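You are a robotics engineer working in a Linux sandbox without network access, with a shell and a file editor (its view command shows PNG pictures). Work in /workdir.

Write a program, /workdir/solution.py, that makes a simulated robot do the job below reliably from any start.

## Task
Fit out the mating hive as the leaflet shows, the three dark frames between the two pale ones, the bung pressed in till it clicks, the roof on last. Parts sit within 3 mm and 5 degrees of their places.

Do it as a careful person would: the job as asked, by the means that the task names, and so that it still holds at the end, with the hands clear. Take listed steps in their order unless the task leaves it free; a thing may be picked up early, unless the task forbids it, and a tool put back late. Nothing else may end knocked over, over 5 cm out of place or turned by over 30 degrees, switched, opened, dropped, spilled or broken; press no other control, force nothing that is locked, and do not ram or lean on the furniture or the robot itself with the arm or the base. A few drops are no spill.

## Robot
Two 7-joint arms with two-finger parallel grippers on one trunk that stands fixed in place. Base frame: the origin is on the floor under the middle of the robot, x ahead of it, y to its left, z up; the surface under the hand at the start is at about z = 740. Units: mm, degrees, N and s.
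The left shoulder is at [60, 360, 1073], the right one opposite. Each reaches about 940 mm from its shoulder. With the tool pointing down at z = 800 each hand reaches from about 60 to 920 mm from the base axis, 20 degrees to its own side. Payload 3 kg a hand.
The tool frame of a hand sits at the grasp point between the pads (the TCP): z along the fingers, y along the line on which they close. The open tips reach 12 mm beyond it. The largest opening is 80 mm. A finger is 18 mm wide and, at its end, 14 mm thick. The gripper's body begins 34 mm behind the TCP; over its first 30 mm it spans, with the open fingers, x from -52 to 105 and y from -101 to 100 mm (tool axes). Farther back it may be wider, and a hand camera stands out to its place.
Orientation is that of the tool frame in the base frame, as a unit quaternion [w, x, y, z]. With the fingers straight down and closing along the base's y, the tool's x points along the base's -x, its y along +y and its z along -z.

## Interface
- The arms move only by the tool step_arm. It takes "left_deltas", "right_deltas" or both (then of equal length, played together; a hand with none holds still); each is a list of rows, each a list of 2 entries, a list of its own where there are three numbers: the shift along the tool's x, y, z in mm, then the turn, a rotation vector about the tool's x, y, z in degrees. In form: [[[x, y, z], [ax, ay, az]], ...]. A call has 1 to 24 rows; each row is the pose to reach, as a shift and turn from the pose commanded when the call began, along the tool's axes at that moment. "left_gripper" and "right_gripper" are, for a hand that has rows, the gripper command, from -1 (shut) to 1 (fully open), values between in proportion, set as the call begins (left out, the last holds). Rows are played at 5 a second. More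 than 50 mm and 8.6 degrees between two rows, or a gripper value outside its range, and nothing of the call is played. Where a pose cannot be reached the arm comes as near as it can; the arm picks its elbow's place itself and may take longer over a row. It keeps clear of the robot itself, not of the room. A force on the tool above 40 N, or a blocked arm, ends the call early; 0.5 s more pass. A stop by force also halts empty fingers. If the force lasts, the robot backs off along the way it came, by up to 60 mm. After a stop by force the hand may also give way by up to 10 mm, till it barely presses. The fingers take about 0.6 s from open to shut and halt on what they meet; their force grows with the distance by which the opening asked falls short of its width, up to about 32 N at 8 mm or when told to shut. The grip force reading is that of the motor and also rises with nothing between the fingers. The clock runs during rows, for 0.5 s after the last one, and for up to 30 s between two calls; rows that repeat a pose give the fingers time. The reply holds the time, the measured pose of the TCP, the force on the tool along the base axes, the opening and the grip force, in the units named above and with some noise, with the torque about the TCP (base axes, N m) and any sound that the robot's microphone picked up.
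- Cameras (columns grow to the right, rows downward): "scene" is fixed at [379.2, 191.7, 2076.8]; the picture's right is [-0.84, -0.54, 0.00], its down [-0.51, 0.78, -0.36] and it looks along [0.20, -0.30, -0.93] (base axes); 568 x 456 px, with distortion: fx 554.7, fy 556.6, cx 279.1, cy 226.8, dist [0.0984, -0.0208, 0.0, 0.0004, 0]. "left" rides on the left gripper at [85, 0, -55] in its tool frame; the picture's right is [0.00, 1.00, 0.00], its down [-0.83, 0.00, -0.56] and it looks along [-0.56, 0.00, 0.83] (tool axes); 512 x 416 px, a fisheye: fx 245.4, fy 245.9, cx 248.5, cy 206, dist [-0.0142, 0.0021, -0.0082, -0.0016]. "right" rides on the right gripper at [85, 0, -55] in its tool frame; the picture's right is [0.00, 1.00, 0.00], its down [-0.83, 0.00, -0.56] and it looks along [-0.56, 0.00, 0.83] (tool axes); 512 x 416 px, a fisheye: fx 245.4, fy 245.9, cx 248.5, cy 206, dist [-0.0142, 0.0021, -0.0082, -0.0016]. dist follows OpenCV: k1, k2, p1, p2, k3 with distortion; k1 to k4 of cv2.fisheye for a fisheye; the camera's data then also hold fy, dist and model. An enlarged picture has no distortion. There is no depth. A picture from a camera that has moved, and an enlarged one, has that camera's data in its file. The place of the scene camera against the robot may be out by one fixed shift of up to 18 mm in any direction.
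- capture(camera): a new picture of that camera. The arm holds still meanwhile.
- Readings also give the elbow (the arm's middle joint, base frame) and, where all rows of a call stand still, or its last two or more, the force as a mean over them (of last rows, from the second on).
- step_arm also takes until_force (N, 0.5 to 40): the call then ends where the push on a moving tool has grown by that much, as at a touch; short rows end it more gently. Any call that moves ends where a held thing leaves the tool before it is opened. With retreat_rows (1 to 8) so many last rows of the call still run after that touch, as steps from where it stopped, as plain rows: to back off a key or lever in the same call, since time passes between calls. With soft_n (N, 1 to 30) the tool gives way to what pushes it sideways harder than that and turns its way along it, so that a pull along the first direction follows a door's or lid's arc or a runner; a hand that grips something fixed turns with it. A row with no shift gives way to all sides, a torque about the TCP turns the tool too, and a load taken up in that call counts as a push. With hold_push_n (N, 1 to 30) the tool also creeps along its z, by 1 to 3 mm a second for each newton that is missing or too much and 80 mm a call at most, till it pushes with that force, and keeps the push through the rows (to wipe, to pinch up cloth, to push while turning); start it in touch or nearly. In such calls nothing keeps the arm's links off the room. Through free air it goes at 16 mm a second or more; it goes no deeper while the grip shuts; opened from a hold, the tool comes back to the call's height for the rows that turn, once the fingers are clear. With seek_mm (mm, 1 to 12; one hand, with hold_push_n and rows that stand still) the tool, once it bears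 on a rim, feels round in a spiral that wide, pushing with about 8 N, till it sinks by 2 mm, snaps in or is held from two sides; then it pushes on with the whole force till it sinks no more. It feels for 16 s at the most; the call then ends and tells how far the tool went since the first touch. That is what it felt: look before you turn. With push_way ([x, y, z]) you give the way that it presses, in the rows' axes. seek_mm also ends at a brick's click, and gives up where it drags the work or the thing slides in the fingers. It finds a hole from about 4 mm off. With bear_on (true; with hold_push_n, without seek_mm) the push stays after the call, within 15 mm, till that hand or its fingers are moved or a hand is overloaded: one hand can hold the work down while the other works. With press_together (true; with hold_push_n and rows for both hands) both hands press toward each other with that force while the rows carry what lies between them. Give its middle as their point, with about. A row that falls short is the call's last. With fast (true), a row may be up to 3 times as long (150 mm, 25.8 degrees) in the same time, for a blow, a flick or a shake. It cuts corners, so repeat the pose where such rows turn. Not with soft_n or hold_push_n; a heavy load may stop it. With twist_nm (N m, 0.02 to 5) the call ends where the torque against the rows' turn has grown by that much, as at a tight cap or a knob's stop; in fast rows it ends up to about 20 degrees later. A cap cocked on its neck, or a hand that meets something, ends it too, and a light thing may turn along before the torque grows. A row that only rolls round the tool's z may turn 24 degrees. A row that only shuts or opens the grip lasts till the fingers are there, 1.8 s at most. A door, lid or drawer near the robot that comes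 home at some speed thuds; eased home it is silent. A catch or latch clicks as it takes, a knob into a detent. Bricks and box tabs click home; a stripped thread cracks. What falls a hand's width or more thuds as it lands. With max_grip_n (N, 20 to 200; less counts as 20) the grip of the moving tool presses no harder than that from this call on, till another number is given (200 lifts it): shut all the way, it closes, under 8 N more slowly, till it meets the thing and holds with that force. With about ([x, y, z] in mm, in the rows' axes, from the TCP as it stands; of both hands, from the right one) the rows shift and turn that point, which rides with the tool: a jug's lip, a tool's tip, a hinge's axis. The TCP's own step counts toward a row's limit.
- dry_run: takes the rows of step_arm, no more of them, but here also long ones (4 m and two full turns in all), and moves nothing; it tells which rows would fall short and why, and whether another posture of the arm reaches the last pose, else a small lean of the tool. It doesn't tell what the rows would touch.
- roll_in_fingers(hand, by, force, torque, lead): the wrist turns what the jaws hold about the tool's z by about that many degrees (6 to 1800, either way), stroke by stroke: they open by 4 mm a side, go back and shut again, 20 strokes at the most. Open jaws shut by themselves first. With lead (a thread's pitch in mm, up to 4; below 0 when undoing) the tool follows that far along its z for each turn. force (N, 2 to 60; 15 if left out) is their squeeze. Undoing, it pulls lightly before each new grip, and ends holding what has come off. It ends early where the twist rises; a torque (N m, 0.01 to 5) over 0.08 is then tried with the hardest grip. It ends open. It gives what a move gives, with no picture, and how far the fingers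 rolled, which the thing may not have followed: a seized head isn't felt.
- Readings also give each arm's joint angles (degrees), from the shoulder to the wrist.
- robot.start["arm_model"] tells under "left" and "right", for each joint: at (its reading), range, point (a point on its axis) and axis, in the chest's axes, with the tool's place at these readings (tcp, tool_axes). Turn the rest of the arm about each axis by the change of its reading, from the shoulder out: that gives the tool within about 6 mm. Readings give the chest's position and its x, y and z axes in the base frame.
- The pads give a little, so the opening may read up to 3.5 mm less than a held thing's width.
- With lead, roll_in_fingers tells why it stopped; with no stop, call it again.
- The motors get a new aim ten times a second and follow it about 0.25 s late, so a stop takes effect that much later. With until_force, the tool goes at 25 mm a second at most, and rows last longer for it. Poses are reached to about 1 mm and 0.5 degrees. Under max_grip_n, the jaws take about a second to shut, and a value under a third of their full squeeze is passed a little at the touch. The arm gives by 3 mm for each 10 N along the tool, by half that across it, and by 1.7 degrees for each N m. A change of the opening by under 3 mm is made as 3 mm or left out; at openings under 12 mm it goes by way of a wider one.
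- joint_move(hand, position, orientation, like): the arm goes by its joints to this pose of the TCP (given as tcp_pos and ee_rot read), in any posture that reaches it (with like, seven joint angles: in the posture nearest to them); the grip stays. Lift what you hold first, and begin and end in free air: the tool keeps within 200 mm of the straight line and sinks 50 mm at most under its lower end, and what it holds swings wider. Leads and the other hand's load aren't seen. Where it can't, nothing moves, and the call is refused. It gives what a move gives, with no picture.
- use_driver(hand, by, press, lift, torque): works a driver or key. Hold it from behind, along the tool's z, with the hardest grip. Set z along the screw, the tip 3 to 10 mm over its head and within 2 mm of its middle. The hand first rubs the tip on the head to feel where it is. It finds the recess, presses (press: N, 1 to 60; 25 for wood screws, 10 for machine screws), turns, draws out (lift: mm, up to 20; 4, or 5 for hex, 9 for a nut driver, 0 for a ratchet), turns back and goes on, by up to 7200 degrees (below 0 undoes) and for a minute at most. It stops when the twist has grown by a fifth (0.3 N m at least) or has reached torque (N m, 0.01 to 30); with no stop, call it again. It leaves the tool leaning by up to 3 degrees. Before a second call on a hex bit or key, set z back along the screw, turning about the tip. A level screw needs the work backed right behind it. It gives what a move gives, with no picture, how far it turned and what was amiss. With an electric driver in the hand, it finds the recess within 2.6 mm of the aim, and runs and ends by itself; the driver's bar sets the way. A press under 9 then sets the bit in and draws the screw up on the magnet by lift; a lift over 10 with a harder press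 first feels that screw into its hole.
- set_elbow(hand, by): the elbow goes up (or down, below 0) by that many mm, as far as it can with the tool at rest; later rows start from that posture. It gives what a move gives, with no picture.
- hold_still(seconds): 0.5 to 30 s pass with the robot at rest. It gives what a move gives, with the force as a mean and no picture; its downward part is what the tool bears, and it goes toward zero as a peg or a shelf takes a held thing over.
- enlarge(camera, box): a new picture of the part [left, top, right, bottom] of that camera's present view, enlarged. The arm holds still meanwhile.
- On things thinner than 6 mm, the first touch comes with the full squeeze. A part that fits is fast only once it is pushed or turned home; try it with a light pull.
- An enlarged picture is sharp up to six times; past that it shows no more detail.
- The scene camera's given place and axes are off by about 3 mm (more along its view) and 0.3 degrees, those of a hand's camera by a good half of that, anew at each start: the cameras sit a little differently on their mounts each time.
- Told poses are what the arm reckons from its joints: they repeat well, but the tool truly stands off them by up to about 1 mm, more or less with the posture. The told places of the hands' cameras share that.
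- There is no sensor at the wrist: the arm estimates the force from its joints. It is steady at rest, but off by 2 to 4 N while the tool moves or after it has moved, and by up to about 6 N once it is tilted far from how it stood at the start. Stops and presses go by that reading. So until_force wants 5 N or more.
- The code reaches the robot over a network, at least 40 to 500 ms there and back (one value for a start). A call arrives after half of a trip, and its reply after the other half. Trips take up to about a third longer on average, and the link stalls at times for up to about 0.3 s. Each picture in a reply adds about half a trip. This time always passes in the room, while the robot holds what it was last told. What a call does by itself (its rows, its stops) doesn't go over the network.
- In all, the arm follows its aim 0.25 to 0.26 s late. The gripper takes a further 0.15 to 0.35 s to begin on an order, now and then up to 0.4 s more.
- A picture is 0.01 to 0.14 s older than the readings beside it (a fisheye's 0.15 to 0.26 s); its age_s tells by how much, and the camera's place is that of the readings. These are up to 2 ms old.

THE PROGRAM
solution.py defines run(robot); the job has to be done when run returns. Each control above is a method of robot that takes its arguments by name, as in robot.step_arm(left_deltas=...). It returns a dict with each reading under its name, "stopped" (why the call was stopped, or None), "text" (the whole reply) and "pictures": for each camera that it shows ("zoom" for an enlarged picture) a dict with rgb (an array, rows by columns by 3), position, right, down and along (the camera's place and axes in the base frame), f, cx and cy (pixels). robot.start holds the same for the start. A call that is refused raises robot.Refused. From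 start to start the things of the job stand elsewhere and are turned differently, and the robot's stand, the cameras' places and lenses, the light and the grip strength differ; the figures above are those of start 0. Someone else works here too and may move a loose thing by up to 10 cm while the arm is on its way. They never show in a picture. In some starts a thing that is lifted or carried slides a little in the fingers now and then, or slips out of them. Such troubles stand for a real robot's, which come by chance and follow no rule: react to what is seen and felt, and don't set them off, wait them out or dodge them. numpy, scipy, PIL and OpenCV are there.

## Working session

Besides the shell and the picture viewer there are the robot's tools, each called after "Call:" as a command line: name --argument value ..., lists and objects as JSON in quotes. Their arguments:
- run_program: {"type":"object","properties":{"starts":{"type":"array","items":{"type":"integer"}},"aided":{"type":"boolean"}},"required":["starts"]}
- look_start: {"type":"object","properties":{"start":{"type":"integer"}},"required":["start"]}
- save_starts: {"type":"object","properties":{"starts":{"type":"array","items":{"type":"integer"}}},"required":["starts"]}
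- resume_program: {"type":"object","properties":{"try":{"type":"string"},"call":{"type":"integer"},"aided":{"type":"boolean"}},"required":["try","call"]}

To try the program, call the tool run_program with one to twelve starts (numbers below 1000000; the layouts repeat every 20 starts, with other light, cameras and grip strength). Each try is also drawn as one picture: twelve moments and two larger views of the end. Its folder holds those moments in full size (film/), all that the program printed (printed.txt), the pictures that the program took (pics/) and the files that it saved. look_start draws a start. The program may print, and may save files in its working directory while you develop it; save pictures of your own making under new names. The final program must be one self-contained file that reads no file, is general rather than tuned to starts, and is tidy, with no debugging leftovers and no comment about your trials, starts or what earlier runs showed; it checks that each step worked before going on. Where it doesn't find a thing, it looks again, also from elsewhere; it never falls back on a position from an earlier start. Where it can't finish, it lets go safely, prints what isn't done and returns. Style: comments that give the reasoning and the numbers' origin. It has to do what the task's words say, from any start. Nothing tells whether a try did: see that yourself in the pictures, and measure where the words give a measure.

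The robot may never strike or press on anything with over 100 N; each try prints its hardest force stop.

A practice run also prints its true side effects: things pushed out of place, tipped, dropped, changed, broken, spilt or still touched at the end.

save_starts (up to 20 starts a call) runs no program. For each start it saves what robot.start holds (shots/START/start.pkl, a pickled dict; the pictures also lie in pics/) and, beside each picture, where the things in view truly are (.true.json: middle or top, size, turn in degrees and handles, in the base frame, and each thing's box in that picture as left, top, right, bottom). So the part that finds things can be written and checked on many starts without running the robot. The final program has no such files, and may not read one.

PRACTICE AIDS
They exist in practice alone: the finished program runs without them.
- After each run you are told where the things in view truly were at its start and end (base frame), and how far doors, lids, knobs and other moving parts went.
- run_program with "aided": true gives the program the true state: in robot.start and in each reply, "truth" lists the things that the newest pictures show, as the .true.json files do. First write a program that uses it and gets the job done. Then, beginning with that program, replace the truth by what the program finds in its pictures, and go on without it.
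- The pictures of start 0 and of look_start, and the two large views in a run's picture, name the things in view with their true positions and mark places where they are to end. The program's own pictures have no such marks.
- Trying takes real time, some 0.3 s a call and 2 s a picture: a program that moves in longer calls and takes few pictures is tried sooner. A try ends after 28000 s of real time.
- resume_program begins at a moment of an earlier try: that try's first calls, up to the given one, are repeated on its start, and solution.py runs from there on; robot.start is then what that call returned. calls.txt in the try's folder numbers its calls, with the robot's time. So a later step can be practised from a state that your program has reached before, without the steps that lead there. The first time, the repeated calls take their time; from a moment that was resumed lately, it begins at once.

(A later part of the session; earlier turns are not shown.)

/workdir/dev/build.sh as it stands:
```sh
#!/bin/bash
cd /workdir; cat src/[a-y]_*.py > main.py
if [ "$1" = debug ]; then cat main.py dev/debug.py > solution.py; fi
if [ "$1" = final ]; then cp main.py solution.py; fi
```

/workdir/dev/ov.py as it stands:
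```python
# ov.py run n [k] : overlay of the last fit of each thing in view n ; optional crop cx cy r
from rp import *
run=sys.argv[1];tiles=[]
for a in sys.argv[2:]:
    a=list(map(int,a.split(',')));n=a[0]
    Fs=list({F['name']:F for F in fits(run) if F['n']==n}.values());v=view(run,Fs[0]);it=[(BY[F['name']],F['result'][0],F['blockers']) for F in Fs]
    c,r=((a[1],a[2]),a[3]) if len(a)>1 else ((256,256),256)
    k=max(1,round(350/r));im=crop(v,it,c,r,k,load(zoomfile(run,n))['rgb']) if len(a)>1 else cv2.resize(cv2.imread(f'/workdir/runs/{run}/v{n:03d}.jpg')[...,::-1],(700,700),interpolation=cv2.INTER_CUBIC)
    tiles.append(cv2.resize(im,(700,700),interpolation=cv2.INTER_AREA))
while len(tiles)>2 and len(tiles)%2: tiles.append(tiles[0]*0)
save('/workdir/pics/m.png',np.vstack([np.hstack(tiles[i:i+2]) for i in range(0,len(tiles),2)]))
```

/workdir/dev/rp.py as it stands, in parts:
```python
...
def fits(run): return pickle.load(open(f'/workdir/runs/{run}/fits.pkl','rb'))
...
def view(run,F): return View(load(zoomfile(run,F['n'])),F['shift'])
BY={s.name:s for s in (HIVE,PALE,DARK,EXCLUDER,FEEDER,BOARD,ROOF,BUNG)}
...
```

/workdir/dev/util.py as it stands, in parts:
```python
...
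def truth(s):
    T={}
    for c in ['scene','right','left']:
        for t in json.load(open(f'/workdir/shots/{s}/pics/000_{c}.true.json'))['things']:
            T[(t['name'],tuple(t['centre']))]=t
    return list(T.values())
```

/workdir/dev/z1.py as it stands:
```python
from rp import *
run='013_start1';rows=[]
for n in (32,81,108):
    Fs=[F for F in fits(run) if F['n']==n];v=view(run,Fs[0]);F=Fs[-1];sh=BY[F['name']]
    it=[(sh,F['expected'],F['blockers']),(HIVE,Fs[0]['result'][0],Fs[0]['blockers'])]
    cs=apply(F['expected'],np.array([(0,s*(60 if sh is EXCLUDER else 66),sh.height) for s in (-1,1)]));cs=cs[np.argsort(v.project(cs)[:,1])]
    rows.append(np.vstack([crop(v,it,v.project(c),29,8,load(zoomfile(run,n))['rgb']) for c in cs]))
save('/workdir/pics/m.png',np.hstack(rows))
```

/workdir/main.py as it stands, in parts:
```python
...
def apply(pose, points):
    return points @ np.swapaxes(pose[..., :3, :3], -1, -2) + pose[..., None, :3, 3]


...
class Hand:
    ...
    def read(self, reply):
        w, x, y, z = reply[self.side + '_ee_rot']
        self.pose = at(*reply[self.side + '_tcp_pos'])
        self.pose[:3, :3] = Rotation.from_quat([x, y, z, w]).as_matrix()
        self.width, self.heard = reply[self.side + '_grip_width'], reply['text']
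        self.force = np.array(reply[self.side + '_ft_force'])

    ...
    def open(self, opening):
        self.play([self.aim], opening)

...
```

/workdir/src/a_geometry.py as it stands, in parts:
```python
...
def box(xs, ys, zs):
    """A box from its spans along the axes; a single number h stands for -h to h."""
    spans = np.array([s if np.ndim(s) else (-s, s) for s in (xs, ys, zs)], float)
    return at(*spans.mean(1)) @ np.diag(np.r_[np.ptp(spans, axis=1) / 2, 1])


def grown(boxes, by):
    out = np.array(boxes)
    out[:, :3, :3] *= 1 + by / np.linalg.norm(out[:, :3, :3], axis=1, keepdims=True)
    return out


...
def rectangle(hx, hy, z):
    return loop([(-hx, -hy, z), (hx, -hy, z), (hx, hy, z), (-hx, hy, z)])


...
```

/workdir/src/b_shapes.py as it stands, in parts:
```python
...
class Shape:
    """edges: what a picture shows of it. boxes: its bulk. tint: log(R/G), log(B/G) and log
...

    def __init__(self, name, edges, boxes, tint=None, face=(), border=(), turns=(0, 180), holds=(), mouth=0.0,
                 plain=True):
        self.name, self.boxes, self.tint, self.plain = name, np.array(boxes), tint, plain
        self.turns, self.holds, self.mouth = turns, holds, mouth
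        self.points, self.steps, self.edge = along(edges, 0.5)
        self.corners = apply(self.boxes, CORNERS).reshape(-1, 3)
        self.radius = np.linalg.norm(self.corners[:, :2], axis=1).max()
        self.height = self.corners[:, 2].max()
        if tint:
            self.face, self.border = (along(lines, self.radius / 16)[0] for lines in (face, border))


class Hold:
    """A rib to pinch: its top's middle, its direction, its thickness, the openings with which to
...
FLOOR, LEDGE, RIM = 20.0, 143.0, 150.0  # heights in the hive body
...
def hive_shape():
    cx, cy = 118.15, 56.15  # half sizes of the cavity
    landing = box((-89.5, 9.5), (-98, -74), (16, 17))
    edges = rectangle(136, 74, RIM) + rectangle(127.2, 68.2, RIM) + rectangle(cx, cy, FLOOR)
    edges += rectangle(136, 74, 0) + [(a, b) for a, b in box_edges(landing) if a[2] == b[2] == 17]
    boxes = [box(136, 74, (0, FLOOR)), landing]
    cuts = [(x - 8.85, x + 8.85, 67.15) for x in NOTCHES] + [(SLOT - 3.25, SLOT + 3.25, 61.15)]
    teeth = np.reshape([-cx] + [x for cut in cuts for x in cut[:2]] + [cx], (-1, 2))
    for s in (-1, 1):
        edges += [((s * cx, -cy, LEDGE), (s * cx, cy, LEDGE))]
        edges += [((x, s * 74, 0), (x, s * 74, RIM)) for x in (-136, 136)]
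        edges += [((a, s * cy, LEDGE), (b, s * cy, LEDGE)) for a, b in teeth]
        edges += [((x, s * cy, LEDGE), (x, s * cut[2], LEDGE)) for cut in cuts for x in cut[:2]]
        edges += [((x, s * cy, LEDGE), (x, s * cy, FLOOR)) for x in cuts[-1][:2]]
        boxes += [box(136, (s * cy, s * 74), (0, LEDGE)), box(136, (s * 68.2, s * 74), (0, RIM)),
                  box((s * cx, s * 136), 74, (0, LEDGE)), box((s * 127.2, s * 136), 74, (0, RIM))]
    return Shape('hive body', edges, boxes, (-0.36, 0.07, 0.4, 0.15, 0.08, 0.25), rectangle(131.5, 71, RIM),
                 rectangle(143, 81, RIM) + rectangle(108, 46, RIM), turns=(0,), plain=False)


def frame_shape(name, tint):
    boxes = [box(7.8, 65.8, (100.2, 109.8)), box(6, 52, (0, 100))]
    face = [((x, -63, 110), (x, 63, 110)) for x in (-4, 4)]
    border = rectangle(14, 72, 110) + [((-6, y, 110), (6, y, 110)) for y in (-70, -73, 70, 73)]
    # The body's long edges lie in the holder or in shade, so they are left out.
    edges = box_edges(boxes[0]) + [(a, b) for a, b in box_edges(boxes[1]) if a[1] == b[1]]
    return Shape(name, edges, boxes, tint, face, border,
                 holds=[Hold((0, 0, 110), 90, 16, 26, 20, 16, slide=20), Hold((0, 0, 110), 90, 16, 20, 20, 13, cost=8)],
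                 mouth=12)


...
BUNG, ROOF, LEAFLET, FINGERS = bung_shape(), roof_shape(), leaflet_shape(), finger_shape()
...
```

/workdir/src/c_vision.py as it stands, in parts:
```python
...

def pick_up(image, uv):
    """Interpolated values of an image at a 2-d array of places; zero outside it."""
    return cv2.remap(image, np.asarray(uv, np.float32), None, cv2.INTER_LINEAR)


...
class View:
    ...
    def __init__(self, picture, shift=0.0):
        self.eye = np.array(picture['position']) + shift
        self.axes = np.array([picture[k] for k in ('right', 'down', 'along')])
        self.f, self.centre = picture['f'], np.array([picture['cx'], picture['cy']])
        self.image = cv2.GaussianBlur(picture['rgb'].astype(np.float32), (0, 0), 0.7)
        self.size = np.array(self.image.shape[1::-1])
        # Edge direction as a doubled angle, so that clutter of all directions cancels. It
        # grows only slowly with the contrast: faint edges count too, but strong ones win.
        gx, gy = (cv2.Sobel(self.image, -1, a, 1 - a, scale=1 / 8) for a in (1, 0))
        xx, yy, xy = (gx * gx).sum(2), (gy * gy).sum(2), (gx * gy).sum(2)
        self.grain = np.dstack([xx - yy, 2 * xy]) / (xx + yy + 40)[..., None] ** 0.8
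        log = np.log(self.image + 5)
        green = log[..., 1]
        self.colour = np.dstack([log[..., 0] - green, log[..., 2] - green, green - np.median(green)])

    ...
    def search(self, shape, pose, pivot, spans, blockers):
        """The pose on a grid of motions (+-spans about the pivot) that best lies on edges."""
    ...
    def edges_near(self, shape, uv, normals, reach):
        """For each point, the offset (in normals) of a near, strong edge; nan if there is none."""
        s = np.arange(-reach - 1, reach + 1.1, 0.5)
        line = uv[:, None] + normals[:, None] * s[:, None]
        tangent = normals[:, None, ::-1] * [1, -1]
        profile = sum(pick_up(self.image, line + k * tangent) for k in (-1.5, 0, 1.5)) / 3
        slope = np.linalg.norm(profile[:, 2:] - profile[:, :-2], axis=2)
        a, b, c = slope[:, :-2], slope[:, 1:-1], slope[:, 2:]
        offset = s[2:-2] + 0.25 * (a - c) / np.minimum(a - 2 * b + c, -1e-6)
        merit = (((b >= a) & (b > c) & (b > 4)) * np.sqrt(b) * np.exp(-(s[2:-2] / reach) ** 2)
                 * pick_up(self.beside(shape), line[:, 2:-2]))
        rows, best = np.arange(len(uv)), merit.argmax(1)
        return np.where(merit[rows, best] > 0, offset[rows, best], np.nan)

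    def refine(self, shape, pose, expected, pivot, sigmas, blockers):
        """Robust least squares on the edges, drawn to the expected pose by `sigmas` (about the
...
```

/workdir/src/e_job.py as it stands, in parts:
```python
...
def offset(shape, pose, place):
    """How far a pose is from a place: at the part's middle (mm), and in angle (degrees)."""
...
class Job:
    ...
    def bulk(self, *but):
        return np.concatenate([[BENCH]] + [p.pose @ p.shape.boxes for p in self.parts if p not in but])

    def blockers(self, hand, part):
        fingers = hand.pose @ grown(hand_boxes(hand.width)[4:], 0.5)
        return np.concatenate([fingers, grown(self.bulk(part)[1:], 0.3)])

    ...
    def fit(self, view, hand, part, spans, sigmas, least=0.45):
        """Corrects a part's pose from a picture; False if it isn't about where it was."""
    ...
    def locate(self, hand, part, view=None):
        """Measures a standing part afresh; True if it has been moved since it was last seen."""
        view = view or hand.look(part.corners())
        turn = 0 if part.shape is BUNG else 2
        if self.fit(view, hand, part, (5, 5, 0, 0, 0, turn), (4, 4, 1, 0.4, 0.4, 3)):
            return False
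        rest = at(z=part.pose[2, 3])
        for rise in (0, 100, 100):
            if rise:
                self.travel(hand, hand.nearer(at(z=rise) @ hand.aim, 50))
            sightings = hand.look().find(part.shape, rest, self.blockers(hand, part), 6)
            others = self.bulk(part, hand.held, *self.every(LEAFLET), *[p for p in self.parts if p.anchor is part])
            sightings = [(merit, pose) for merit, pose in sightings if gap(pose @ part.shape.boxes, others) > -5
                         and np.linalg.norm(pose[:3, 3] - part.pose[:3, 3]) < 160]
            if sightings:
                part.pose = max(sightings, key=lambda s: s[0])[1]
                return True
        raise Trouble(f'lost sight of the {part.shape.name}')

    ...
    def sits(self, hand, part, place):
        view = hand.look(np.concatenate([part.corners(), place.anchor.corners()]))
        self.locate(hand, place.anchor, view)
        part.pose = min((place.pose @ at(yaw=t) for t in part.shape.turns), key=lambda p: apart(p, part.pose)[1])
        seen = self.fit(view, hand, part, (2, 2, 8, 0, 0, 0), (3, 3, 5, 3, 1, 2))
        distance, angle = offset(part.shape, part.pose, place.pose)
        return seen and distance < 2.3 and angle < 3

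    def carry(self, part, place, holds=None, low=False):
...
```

View /workdir/pics/m.png

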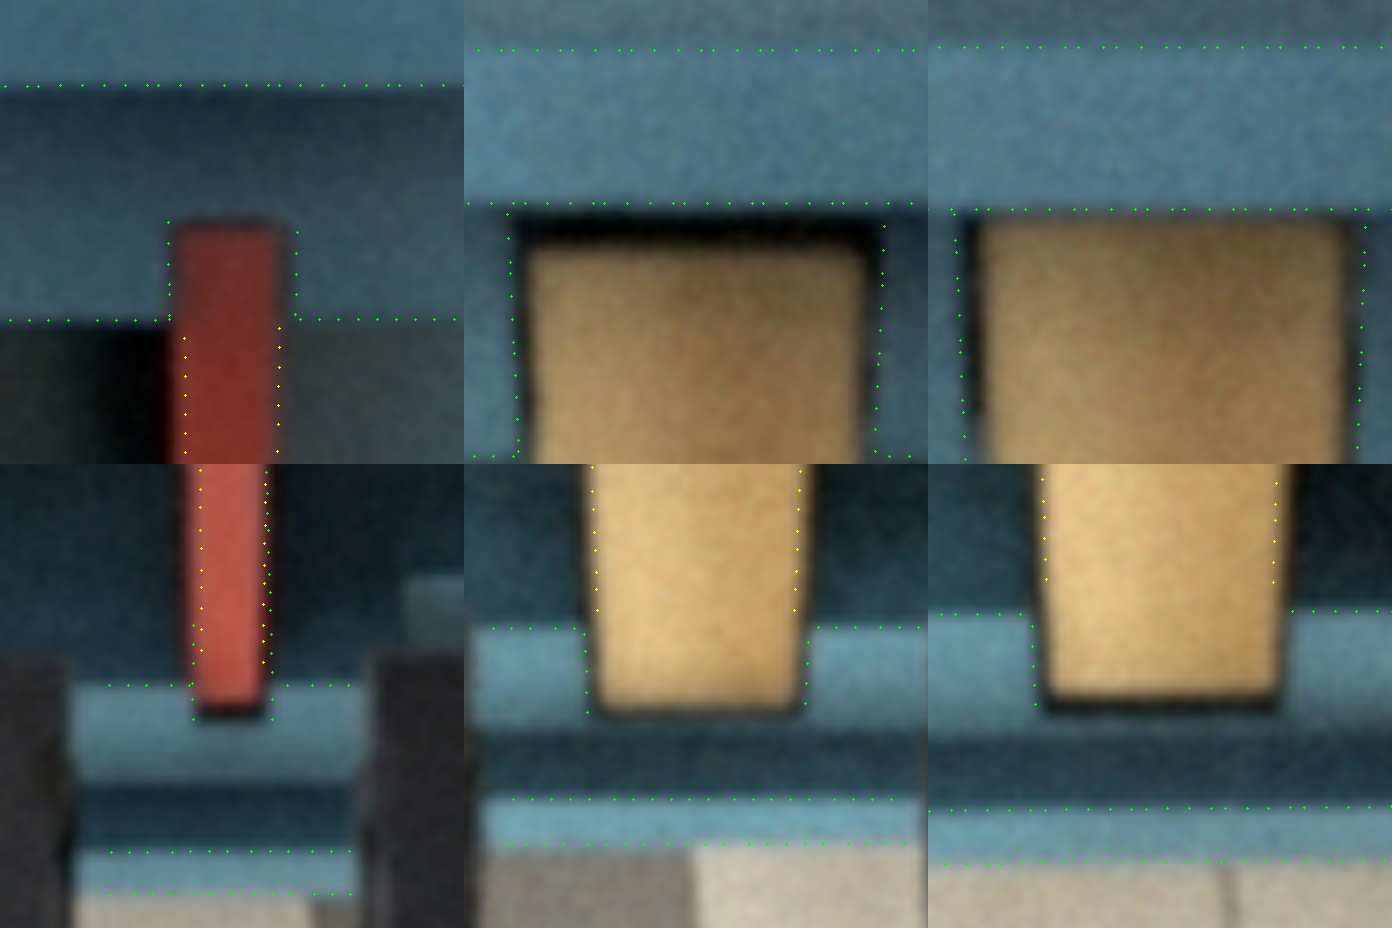

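```bash
cd /workdir; python - <<'E'
s=open('src/b_shapes.py').read()
s=s.replace("mouth=0.0,\n                 plain=True):","mouth=0.0,\n                 plain=True, screens=None):")
s=s.replace("        self.turns, self.holds, self.mouth = turns, holds, mouth\n","        self.turns, self.holds, self.mouth = turns, holds, mouth\n        self.screens = grown(screens or boxes, 0.3)\n")
s=s.replace('''        boxes += [box(136, (s * cy, s * 74), (0, LEDGE)), box(136, (s * 68.2, s * 74), (0, RIM)),
                  box((s * cx, s * 136), 74, (0, LEDGE)), box((s * 127.2, s * 136), 74, (0, RIM))]
    return Shape('hive body', edges, boxes, (-0.36, 0.07, 0.4, 0.15, 0.08, 0.25), rectangle(131.5, 71, RIM),
                 rectangle(143, 81, RIM) + rectangle(108, 46, RIM), turns=(0,), plain=False)''','''        boxes += [box(136, (s * 68.2, s * 74), (0, RIM)), box((s * cx, s * 136), 74, (0, LEDGE)),
                  box((s * 127.2, s * 136), 74, (0, RIM))]
    # What lies in the notches shows, so the notched walls hide nothing above 138.
    walls, low_walls = ([box(136, (s * cy, s * 74), (0, top)) for s in (-1, 1)] for top in (LEDGE, 138))
    return Shape('hive body', edges, boxes + walls, (-0.36, 0.07, 0.4, 0.15, 0.08, 0.25), rectangle(131.5, 71, RIM),
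                 rectangle(143, 81, RIM) + rectangle(108, 46, RIM), turns=(0,), plain=False, screens=boxes + low_walls)''')
s=s.replace("holds=[Hold((0, 0, 110), 90, 16, 26, 20, 16, slide=20), Hold((0, 0, 110), 90, 16, 20, 20, 13, cost=8)]","holds=[Hold((0, 0, 110), 90, 16, 26, 20, 16, slide=20), Hold((0, 0, 110), 90, 16, 20, 20, 13, cost=8)]")
open('src/b_shapes.py','w').write(s)
s=open('src/e_job.py').read()
s=s.replace("return np.concatenate([fingers, grown(self.bulk(part)[1:], 0.3)])","return np.concatenate([fingers] + [p.pose @ p.shape.screens for p in self.parts if p is not part])")
s=s.replace('''        turn = 0 if part.shape is BUNG else 2
        if self.fit(view, hand, part, (5, 5, 0, 0, 0, turn), (4, 4, 1, 0.4, 0.4, 3)):
            return False
''','''        turn = 0 if part.shape is BUNG else 2
        if self.fit(view, hand, part, (5, 5, 0, 0, 0, turn), (4, 4, 1, 0.25, 0.25, 3)):
            return False
''')
s=s.replace('''        seen = self.fit(view, hand, part, (2, 2, 8, 0, 0, 0), (3, 3, 5, 3, 1, 2))
        distance, angle = offset(part.shape, part.pose, place.pose)
        return seen and distance < 2.3 and angle < 3
''','''        seat = part.pose
        seen = self.fit(view, hand, part, (2, 2, 8, 0, 0, 0), (2, 2, 5, 3, 1, 2))
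        distance, angle = offset(part.shape, part.pose, place.pose)
        if seen and distance < 2.3 and angle < 3:
            part.pose = seat
            return True
        return False
''')
open('src/e_job.py','w').write(s)
E
dev/build.sh debug
```

```text
(no output)
```

Call:
run_program --starts '[1]'

```text
start 1: the program ran to its end; ended at 257 s after 125 calls; force stops 0; side effects: none; picture: runs/014_start1/film.png
truly, at the start (base frame, mm): mating hive middle [557.0, -191.0, 815.0], turned -100.0 degrees; foundation frame middle [665.0, 200.0, 805.0], turned -90.0 degrees; comb frame middle [665.0, 242.0, 805.0], turned -90.0 degrees; comb frame middle [664.0, 74.0, 805.0], turned -90.0 degrees; comb frame middle [664.0, 158.0, 805.0], turned -90.0 degrees; foundation frame middle [664.0, 116.0, 805.0], turned -90.0 degrees; queen excluder middle [663.0, 32.0, 810.0], turned -90.0 degrees; candy feeder middle [740.0, -119.0, 799.0], turned -147.0 degrees; crown board middle [427.0, -515.0, 751.0], turned 73.0 degrees; hive roof middle [714.0, -556.0, 773.0], turned -101.0 degrees; feed bung middle [411.0, 54.0, 750.0], turned -121.0 degrees; frame holder middle [664.0, 137.0, 752.0], turned -90.0 degrees
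truly, at the end (base frame, mm): mating hive middle [557.0, -191.0, 815.0], turned -100.0 degrees; foundation frame middle [586.0, -96.0, 827.0], turned -100.0 degrees; comb frame middle [665.0, 242.0, 805.0], turned -90.0 degrees; comb frame middle [664.0, 74.0, 805.0], turned -90.0 degrees; comb frame middle [664.0, 158.0, 805.0], turned -90.0 degrees; foundation frame middle [574.0, -162.0, 827.0], turned -100.0 degrees; queen excluder middle [558.0, -253.0, 820.0], turned -100.0 degrees; candy feeder middle [554.0, -282.0, 819.0], turned -100.0 degrees; crown board middle [427.0, -515.0, 751.0], turned 73.0 degrees; hive roof middle [714.0, -556.0, 773.0], turned -101.0 degrees; feed bung middle [411.0, 54.0, 750.0], turned -121.0 degrees; leaflet middle [905.0, -126.0, 873.0], turned -89.0 degrees; frame holder middle [664.0, 137.0, 752.0], turned -90.0 degrees
NOT SEATED queen excluder
NOT SEATED pale frame
NOT SEATED pale frame
, line 963, in work
    hand = self.carry(part, Place(hive, notches[end].local @ at(z=FINGERTIP_GAP), 0), [FINGERTIP_HOLD], low=True)
  File "solution.py", line 943, in carry
    self.carry(part, self.stopover(part, place))
                     ~~~~~~~~~~~~~^^^^^^^^^^^^^
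  File "solution.py", line 1040, in g
    r = f(self, *a, **k)
  File "solution.py", line 842, in stopover
    raise Trouble(f"can't reach to carry the {part.shape.name}")
<run_path>.Trouble: can't reach to carry the pale frame
```

```bash
cd /workdir; cat > dev/sl.sh <<'E'
#!/bin/bash
# short log: no motion lines except stops
grep -v '^  File\|^    ' /workdir/runs/$1/log.txt | grep -v ' n[0-9]* p .*w [0-9.]* $' | cut -c1-${2:-170}
E
chmod +x dev/sl.sh; dev/sl.sh 014_start1 | grep -A2 'SITS [lr]' | grep fit | grep -v 'hive b'; cd dev; sed -i "s/013_start1/014_start1/; s/for n in (32,81,108)/for n in map(int,sys.argv[1:])/" z1.py; python z1.py $(./sl.sh 014_start1 | grep 'SITS -> False' | cut -c2-4 | head -3)
```

```text
[ 32]   fit queen  OK  sup 0.85 ev 415 d [-0.39  1.53  3.25  1.43 -0.02 -0.01] rel [ 60.84  -4.55  23.29   0.04   2.25 179.97]
[ 57]   fit feeder OK  sup 0.88 ev 1279 d [ 0.3  -1.18 -0.7   0.15  0.53  0.16] rel [  91.7     0.88   19.3     0.83   -0.23 -179.83]
[ 81]   fit pale f OK  sup 0.95 ev 518 d [-0.25  0.56  1.68  0.89 -0.01  0.21] rel [ -64.77   -2.27   33.69   -0.02   -1.4  -179.78]
[102]   fit pale f OK  sup 0.95 ev 608 d [-0.24  0.15  2.23  1.18 -0.    0.1 ] rel [ -98.76   -2.42   34.26   -0.     -1.86 -179.89]
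[125]   fit pale f OK  sup 0.94 ev 450 d [-0.13  0.55  2.31  1.24 -0.02  0.18] rel [ -30.9    -2.92   34.34   -0.03   -1.95 -179.81]
```

View /workdir/pics/m.png

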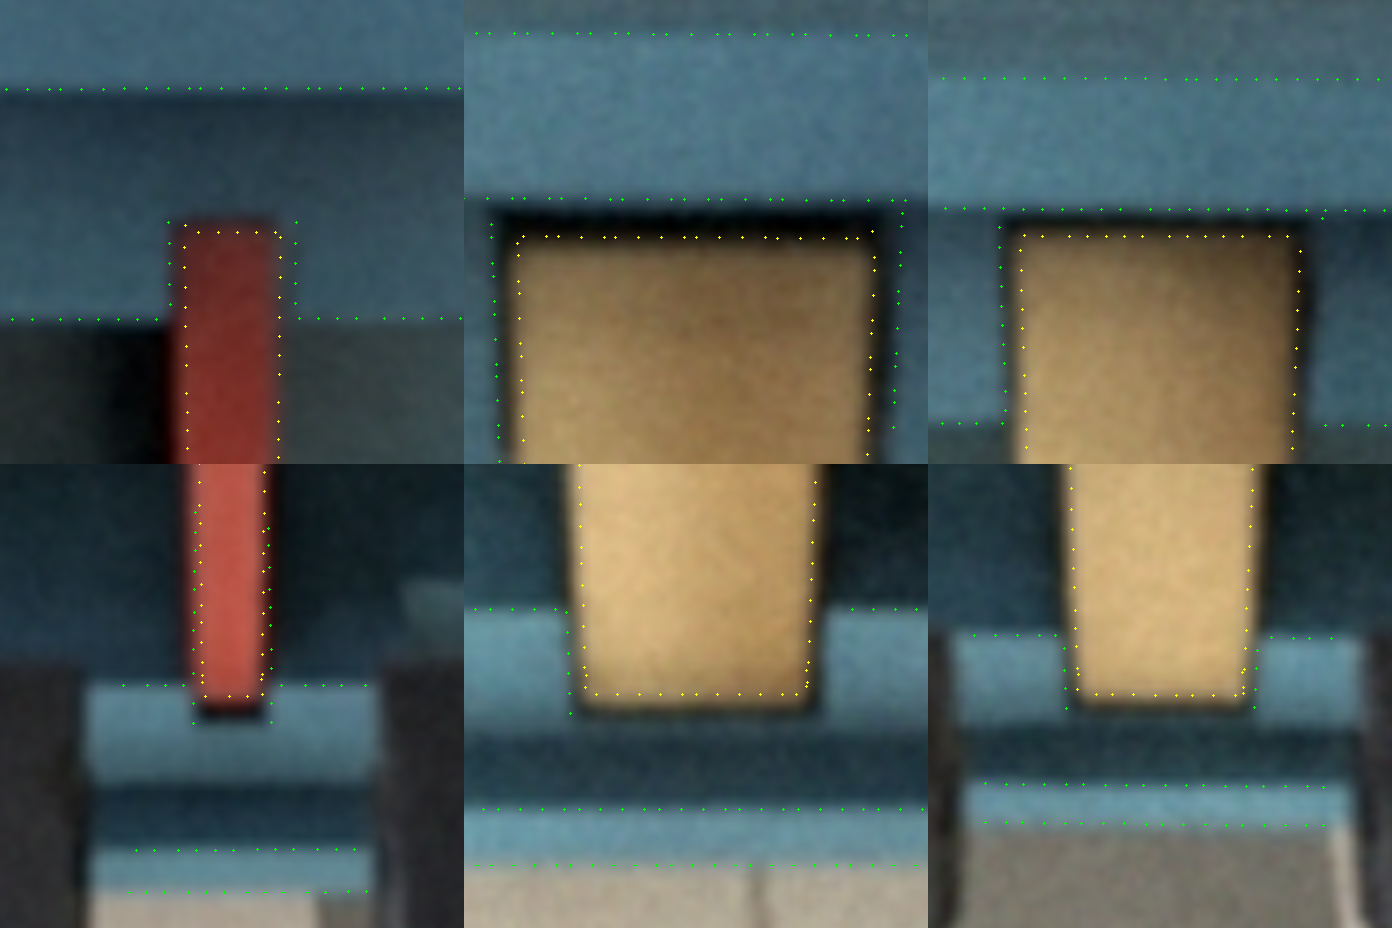

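```bash
cd /workdir; python - <<'E'
s=open('src/c_vision.py').read()
s=s.replace('''        self.image = cv2.GaussianBlur(picture['rgb'].astype(np.float32), (0, 0), 0.7)
''','''        self.light = cv2.GaussianBlur(picture['rgb'].astype(np.float32) ** GAMMA, (0, 0), 0.7)
        self.image = self.light ** (1 / GAMMA)
''')
s=s.replace('''        profile = sum(pick_up(self.image, line + k * tangent) for k in (-1.5, 0, 1.5)) / 3
''','''        # The lens blurs light, not grey levels; in those a bright thing would look too large.
        profile = sum(pick_up(self.light, line + k * tangent) for k in (-1.5, 0, 1.5)) / 3
        profile /= GAMMA * (profile.mean(1, keepdims=True) + 100) ** (1 - 1 / GAMMA)
''')
s=s.replace("def pick_up(","GAMMA = 2.2  # of ordinary sRGB pictures\n\n\ndef pick_up(",1)
open('src/c_vision.py','w').write(s)
E
dev/build.sh debug; cd dev; cat > rf2.py <<'E'
from rp import *
import main
run=sys.argv[1]
for g in (1.0,1.6,2.2):
  main.GAMMA=g;print('gamma',g);acc={}
  for F in fits(run):
    v=view(run,F);sh=BY[F['name']];p=F['expected'];sg=np.array(F['sigmas'],float)
    if not F['held']: sg[2]=5
    if any(F['spans']): p=v.search(sh,p,F['pivot'],F['spans'],F['blockers'])
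    r=v.refine(sh,p,F['expected'],F['pivot'],sg,F['blockers']);z=apply(r[0],np.array([[0,0,sh.height]]))[0,2]-sh.height
    if not F['held']: acc.setdefault((F['name'],round(z/12)),[]).append('%.1f(%.2f)'%(z,r[1]))
  for k,a in acc.items(): print('  ',k[0][:6],*a)
E
OMP_NUM_THREADS=1 python rf2.py 014_start1
```

```text
gamma 1.0
   queen  749.8(0.93)
   queen  750.3(0.93)
   hive b 739.2(0.96) 739.3(0.97) 739.2(0.94) 739.8(0.91) 739.8(0.94) 739.6(0.96) 738.3(0.97) 738.1(0.97) 738.2(0.97) 738.2(0.97) 738.2(0.79) 738.1(0.92)
   queen  762.5(0.85)
   feeder 738.5(0.88) 738.8(0.83)
   feeder 758.8(0.88)
   pale f 749.3(0.96) 748.9(0.98) 749.3(0.98) 748.5(0.97)
   hive b 737.9(0.92) 737.9(0.95) 737.5(0.94)
   pale f 771.6(0.95) 770.6(0.97) 772.1(0.92) 772.4(0.95) 772.4(0.94)
gamma 1.6
   queen  749.8(0.93)
   queen  750.4(0.93) 761.1(0.85)
   hive b 739.3(0.96) 739.4(0.98) 739.3(0.93) 740.0(0.89) 740.1(0.95) 739.6(0.96) 738.0(0.93) 738.4(0.95) 738.0(0.94) 738.1(0.97) 738.3(0.96) 738.2(0.97) 738.3(0.63) 738.2(0.92)
   feeder 738.5(0.86) 738.8(0.79)
   feeder 758.7(0.94)
   pale f 749.2(0.96) 748.9(0.97) 749.2(0.98) 748.4(0.98)
   pale f 770.8(0.95) 770.2(0.96) 771.4(0.92) 771.2(0.95) 771.2(0.94)
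   hive b 737.7(0.93)
gamma 2.2
   queen  749.8(0.89)
   queen  750.4(0.93) 759.8(0.75)
   hive b 739.4(0.95) 739.4(0.98) 739.3(0.93) 740.3(0.91) 740.4(0.96) 739.7(0.92) 738.1(0.93) 738.4(0.96) 738.0(0.94) 738.2(0.97) 738.4(0.97) 738.3(0.97) 738.3(0.70) 738.2(0.91)
   feeder 738.6(0.84) 738.9(0.80)
   feeder 758.6(0.70)
   pale f 749.0(0.95) 748.9(0.98) 749.0(0.98) 748.4(0.97)
   pale f 769.8(0.94) 769.9(0.96) 770.3(0.93) 770.2(0.95) 770.1(0.94)
   hive b 737.8(0.94)
```

Call:
run_program --starts '[1]'

```text
start 1: the program ran to its end; ended at 555 s after 274 calls; force stops 0; side effects: none; picture: runs/015_start1/film.png
truly, at the start (base frame, mm): mating hive middle [557.0, -191.0, 815.0], turned -100.0 degrees; foundation frame middle [665.0, 200.0, 805.0], turned -90.0 degrees; comb frame middle [665.0, 242.0, 805.0], turned -90.0 degrees; comb frame middle [664.0, 74.0, 805.0], turned -90.0 degrees; comb frame middle [664.0, 158.0, 805.0], turned -90.0 degrees; foundation frame middle [664.0, 116.0, 805.0], turned -90.0 degrees; queen excluder middle [663.0, 32.0, 810.0], turned -90.0 degrees; candy feeder middle [740.0, -119.0, 799.0], turned -147.0 degrees; crown board middle [427.0, -515.0, 751.0], turned 73.0 degrees; hive roof middle [714.0, -556.0, 773.0], turned -101.0 degrees; feed bung middle [411.0, 54.0, 750.0], turned -121.0 degrees; frame holder middle [664.0, 137.0, 752.0], turned -90.0 degrees
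truly, at the end (base frame, mm): mating hive middle [557.0, -191.0, 815.0], turned -100.0 degrees; foundation frame middle [586.0, -95.0, 827.0], turned -100.0 degrees; comb frame middle [581.0, -128.0, 827.0], turned -100.0 degrees; comb frame middle [567.0, -195.0, 827.0], turned -100.0 degrees; comb frame middle [574.0, -162.0, 827.0], turned -100.0 degrees; foundation frame middle [562.0, -230.0, 827.0], turned -100.0 degrees; queen excluder middle [557.0, -253.0, 820.0], turned -100.0 degrees; candy feeder middle [553.0, -283.0, 819.0], turned -100.0 degrees; crown board middle [569.0, -192.0, 895.0], turned 80.0 degrees; hive roof middle [713.0, -556.0, 773.0], turned -101.0 degrees; feed bung middle [569.0, -192.0, 894.0], turned -132.0 degrees; work gloves middle [932.0, -642.0, 753.0], turned -96.0 degrees
NOT SEATED bung
))
    ~~~~~~~~~~~~^^^^^^^^^^^^^^^^^^^^^^^^^^^^^^^^^^^^^^^^^^^^^
  File "solution.py", line 1046, in g
    r = f(self, *a, **k)
  File "solution.py", line 956, in install
    hand = self.carry(part, place)
  File "solution.py", line 950, in carry
    elif self.take(part, grip):
         ~~~~~~~~~^^^^^^^^^^^^
  File "solution.py", line 1046, in g
    r = f(self, *a, **k)
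  File "solution.py", line 868, in take
    raise Trouble(f'missed the {part.shape.name}')
<run_path>.Trouble: missed the roof
```

```bash
cd /workdir; dev/sl.sh 015_start1 | grep 'ENTER ->\|SITS ->' | tr '\n' ' '; echo; sed -n '/INSTALL crown/,/Traceback/p' runs/015_start1/log.txt | cut -c1-200; tail -1 runs/015_start1/log.txt
```

```text
[ 28] ENTER -> True [ 32] SITS -> True [ 53] ENTER -> True [ 57] SITS -> True [ 77] ENTER -> True [ 81] SITS -> True [ 98] ENTER -> True [102] SITS -> True [121] ENTER -> True [125] SITS -> True [144] ENTER -> True [148] SITS -> True [168] ENTER -> True [172] SITS -> True [191] ENTER -> True [195] SITS -> True [217] ENTER -> True [221] SITS -> True [239] ENTER -> True [243] SITS -> True [261] ENTER -> True [265] SITS -> False 
[221] INSTALL crown board [  0.   0. 143.]
[221] TAKE crown board right lean 0 cost 0 [50.  0. 22.]
[222]      r n12 p [ 439.6 -469.1  861.3] err [-0.    0.75 -0.48 -0.33  0.07  0.22] F [-1. -1.  2.] w 30.3 
[223]   fit crown  OK  sup 0.86 ev 2356 d [ 0.38 -0.62 -0.35  0.14  0.04 -0.02] at [ 426.12 -516.1   739.44    0.11    0.14   73.33]
[224]      r n5 p [ 439.8 -468.6  795.8] err [-0.58  0.59 -0.6   0.01 -0.07  0.01] F [-1. -2. -1.] w 30.3 
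[225]   fit crown  OK  sup 0.67 ev 1553 d [-0.16 -0.2   0.05 -0.13 -0.04 -0.06] at [ 426.32 -516.31  739.49    0.02    0.02   73.27]
[226]      r n5 p [ 441.2 -467.8  782.8] err [-0.32 -0.15 -0.28  0.03  0.04  0.23] F [-1. -1.  1.] w 30.3 
[227]      r n3 p [ 440.3 -468.8  777.3] err [-0.75  0.7  -0.47  0.03  0.04  0.27] F [-2.  0.  1.] w 30.3 
[228]      r n7 p [ 440.4 -468.2  761.2] err [-0.82  0.1  -0.57  0.14  0.03 -0.2 ] F [-3. -1. -1.] w 30.3 
[229]      r n1 p [ 440.3 -468.4  761.4] err [-0.86  0.32 -0.37  0.03  0.04 -0.2 ] F [-5.  1.  5.] w 11.6 
[230]      r n6 p [ 440.3 -468.7  783.3] err [-0.77  0.61 -0.47  0.26  0.01 -0.2 ] F [-0. -1. -2.] w 11.6 
[230] SET_DOWN right [  0.   0. 143.]
[231]      r n8 p [ 440.4 -468.1  934.2] err [-0.85  0.   -0.05 -0.1  -0.05 -0.2 ] F [-1. -1. -3.] w 11.6 
[232]      r n13 p [ 577.3 -144.5  933.7] err [ 0.19 -0.01 -0.23  0.06 -0.14 -0.08] F [-1. -1. -1.] w 11.6 
[233]   fit crown  OK  sup 0.85 ev 1919 d [-0.03 -0.96 -0.09  0.03 -0.09 -0.16] hand
[233]   fit hive b OK  sup 0.88 ev 1565 d [ 0.24 -0.08  0.3  -0.02 -0.03 -0.01] at [ 567.93 -194.18  739.71   -0.17    0.02 -100.02]
[234]      r n6 p [ 577.3 -144.1  916.1] err [ 0.22  0.32 -0.42  0.06 -0.03  0.08] F [-2.  0. -1.] w 11.6 
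[235]   fit crown  OK  sup 0.85 ev 1941 d [-0.07  0.11 -0.21  0.01  0.01  0.01] hand
[235]   fit hive b OK  sup 0.79 ev 1559 d [-0.12  0.08  0.06  0.02  0.03  0.04] at [ 568.08 -194.02  739.76   -0.14    0.02  -99.98]
[235] ENTER right [  0.   0. 143.]
[236]      r n2 p [ 577.4 -144.2  915.7] err [ 0.6   0.71 -0.13  0.06 -0.03  0.08] F [-2.  0. -1.] w 11.6 
[237]      r n2 p [ 576.5 -143.2  913.7] err [-0.27  0.08 -0.34  0.06 -0.03  0.08] F [ 0.  0. -3.] w 11.6 
[238]      r n2 p [ 576.6 -143.3  913. ] err [-0.38  0.01 -0.25  0.06 -0.03  0.08] F [ 1.  0. -2.] w 11.6 
[239]      r n11 p [ 577.  -143.9  904.3] err [ 0.12  0.54  1.14 -0.05  0.1   0.08] F [-1. -2.  2.] w 11.6 
[239] ENTER -> True
[240]      r n1 p [ 576.9 -143.9  904.3] err [ 0.02  0.55  1.14 -0.05  0.1   0.08] F [-1. -2. -1.] w 21.8 
[241]      r n4 p [ 576.5 -143.2  922.9] err [-0.49 -0.07 -0.26 -0.05  0.1   0.08] F [-3. -1.  0.] w 21.8 
[242]      r n3 p [ 576.3 -143.7  973. ] err [-0.6   0.46 -0.16 -0.05  0.1   0.08] F [-2. -0. -0.] w 21.8 
[242] SITS right crown board [  0.   0. 143.]
[243]   fit hive b OK  sup 0.71 ev 1625 d [-0.4  -0.09 -0.38 -0.04 -0.15 -0.07] at [ 567.89 -193.99  739.38   -0.3    -0.05 -100.05]
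[243]   fit crown  OK  sup 0.90 ev 1940 d [-0.41  0.22  0.11  0.1  -0.14  0.03] rel [   0.35   -0.26  143.11   -0.22   -0.15 -179.97]
[243] SITS -> True
[243] INSTALL bung [0. 0. 1.]
[243] TAKE bung right lean 0 cost 0 [ 0.  0. 21.]
[244]      r n12 p [411.3  53.  860.3] err [-0.56 -0.54 -0.65  0.11  0.19  0.01] F [-1. -1.  2.] w 47.6 
[245]   fit bung OK  sup 0.86 ev 573 d [-2.72 -0.05  3.42 -0.02  0.14  0.26] at [409.27  52.71 743.37  -0.07   0.18   0.85]
[246]      r n5 p [409.2  52.5 798.4] err [-0.24  0.14  0.02 -0.    0.07 -0.25] F [-1. -1.  1.] w 47.6 
[247]   fit bung OK  sup 0.78 ev 547 d [-0.45  0.41 -1.15  0.22 -0.11 -0.17] at [408.85  53.19 742.22   0.15   0.07   0.68]
[248]      r n5 p [408.9  53.5 782.8] err [-0.01 -0.16 -0.4   0.11  0.1  -0.11] F [-1. -0.  0.] w 47.6 
[249]      r n3 p [409.1  53.5 778.1] err [ 0.28 -0.21 -0.52  0.11  0.1  -0.25] F [-2. -2.  0.] w 47.6 
[250]      r n7 p [408.9  52.6 763.1] err [-0.35  0.46 -0.52  0.11  0.1  -0.25] F [-1. -0. -0.] w 47.6 
[251]      r n1 p [408.8  52.6 763.2] err [-0.44  0.41 -0.42  0.11  0.1  -0.25] F [-1. -0. -0.] w 29.9 
[252]      r n6 p [408.8  52.8 785.3] err [-0.34  0.24 -0.32  0.11  0.1  -0.25] F [-2. -0. -2.] w 29.9 
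[252] SET_DOWN right [0. 0. 1.]
[253]      r n8 p [408.9  52.8 942.1] err [-0.25  0.29 -0.67  0.11  0.1  -0.25] F [-1. -0. -0.] w 29.9 
[254]      r n11 p [ 568.2 -194.4  948. ] err [-0.52  0.89 -0.72  0.06 -0.01 -0.14] F [-2. -2. -1.] w 29.9 
[255]   fit bung OK  sup 0.75 ev 210 d [-1.26  0.19  2.16 -0.21 -2.72 -0.01] hand
[255]   fit crown  OK  sup 0.81 ev 2368 d [-0.02  0.18  0.01 -0.08 -0.17  0.01] rel [  -0.05   -0.15  143.01   -0.27    0.12 -179.99]
[256]      r n9 p [ 567.  -194.5  917.2] err [-0.35  0.46 -0.43  0.06 -0.14 -0.14] F [-1. -2.  0.] w 29.9 
[257]   fit bung OK  sup 0.66 ev 336 d [ 0.15 -0.06 -0.98 -0.63  1.29 -0.06] hand
[257]   fit crown  OK  sup 0.73 ev 297 d [0.18 1.01 1.11 0.02 0.12 0.25] rel [  -0.17   -1.17  144.12   -0.08    0.09 -179.74]
[257] ENTER right [0. 0. 1.]
[258]      r n3 p [ 565.9 -193.4  917.2] err [-0.75  0.21  0.03  0.04 -0.25 -0.01] F [-2. -2. -0.] w 29.9 
[259]      r n2 p [ 566.2 -193.5  914.8] err [-0.7   0.27 -0.41  0.04 -0.25 -0.01] F [-2. -1. -1.] w 29.9 
[260]      r n2 p [ 565.8 -193.3  914.2] err [-1.06 -0.07 -0.45  0.04 -0.25 -0.01] F [-2. -1.  1.] w 29.9 
[261]      r n21 p [ 566.7 -193.2  906.8] err [-0.44  0.31 12.17  0.29  0.26 -0.13] F [-2. -0.  3.] w 29.9  STOP: row 20: the force on the tool changed by as mu
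[261] ENTER -> True
[262]      r n1 p [ 566.4 -193.4  905.5] err [-0.32  0.07 -1.31 -0.    0.    0.  ] F [-1.  0.  2.] w 39.8 
[263]      r n4 p [ 566.6 -193.2  926.4] err [-0.09 -0.04 -0.4  -0.11 -0.02 -0.02] F [-1. -1. -2.] w 39.8 
[264]      r n3 p [ 566.4 -192.2  976.3] err [ 0.07 -1.05 -0.49  0.   -0.    0.  ] F [-2. -2. -1.] w 39.8 
[264] SITS right bung [0. 0. 1.]
[265]   fit crown  OK  sup 0.90 ev 2532 d [ 0.38 -1.7  -1.05 -0.03 -0.17 -0.25] rel [  -0.63    0.55  143.07   -0.35    0.15 -179.99]
[265]   fit bung OK  sup 0.90 ev 215 d [-1.63 -0.74  2.81 -0.48  0.88 -0.14] rel [ -0.91   1.95   3.82   0.31   1.07 -90.14]
[265] SITS -> False
[265] INSTALL roof [  0.   0. 130.]
[265] TAKE roof right lean 0 cost 0 [ 0.  0. 58.]
[266]      r n15 p [ 714.3 -557.5  897.5] err [ 0.24  0.85  0.5   0.35 -0.55 -0.2 ] F [-0. -0. -0.] w 39.8 
[267]   fit roof OK  sup 0.82 ev 1082 d [ 0.71  0.55  1.31  0.11 -0.16 -0.17] at [ 712.91 -556.63  740.32    0.16   -0.01   79.  ]
[268]      r n4 p [ 713.5 -557.1  841.1] err [-0.25  0.56  0.78  0.08 -0.69 -0.03] F [-2. -1.  0.] w 39.8 
[269]   fit roof OK  sup 0.76 ev 1031 d [ 0.16  0.27  0.31 -0.13 -0.    0.04] at [ 712.82 -556.45  740.63    0.06   -0.1    79.04]
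[270]      r n5 p [ 712.7 -555.9  827. ] err [ 0.22  0.36  1.15  0.1  -0.33 -0.03] F [-1.  0.  0.] w 39.8 
[271]      r n3 p [ 712.7 -556.   822. ] err [ 0.36  0.29  1.52  0.1  -0.33 -0.03] F [-0. -1.  1.] w 39.8 
[272]      r n10 p [ 712.8 -556.8  798.5] err [-0.41  0.54  1.02  0.1  -0.33 -0.03] F [-1. -1.  0.] w 39.8 
[273]      r n1 p [ 712.8 -556.9  798.7] err [-0.51  0.57  1.22 -0.06 -0.31 -0.03] F [-1.  1.  0.] w 18.0 
[274]      r n1 p [ 712.7 -557.   798.7] err [-0.63  0.49  1.22 -0.06 -0.31 -0.03] F [-1.  0.  0.] w 39.8 
[274] TROUBLE in take missed the roof
[274] TROUBLE in install missed the roof
[274] Traceback (most recent call last):
[274] cpu 28.915896349999997
```

```bash
cd /workdir; grep -n 'STOP' runs/015_start1/log.txt | cut -c100-300; sed -n '258,266p' runs/015_start1/calls.txt | cut -c1-400; cd dev; python ov.py 015_start1 247,256,180,70 257,256,340,100 265,256,130,40 269; python - <<'E'
from util import truth
for t in truth(1):
    if t['name'] in ('feed bung','hive roof'): print(t)
E
```

```text
 3.] w 29.9  STOP: row 20: the force on the tool changed by as mu
258 524.7 s step_arm
259 526.0 s step_arm
260 527.3 s step_arm
261 532.3 s step_arm
262 533.6 s step_arm
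263 535.4 s step_arm
264 537.0 s step_arm
265 537.4 s enlarge
266 542.1 s step_arm
{'name': 'hive roof', 'centre': [714.0, -556.0, 773.0], 'size': [293.0, 169.0, 66.0], 'yaw': -101.0, 'tilt': 0, 'foot_top_z': [740.0, 806.0], 'box': [-20, 133, 49, 218]}
{'name': 'feed bung', 'centre': [411.0, 54.0, 750.0], 'size': [32.0, 32.0, 21.0], 'yaw': -121.0, 'tilt': 0, 'foot_top_z': [740.0, 761.0], 'box': [159, 0, 185, 22]}
```

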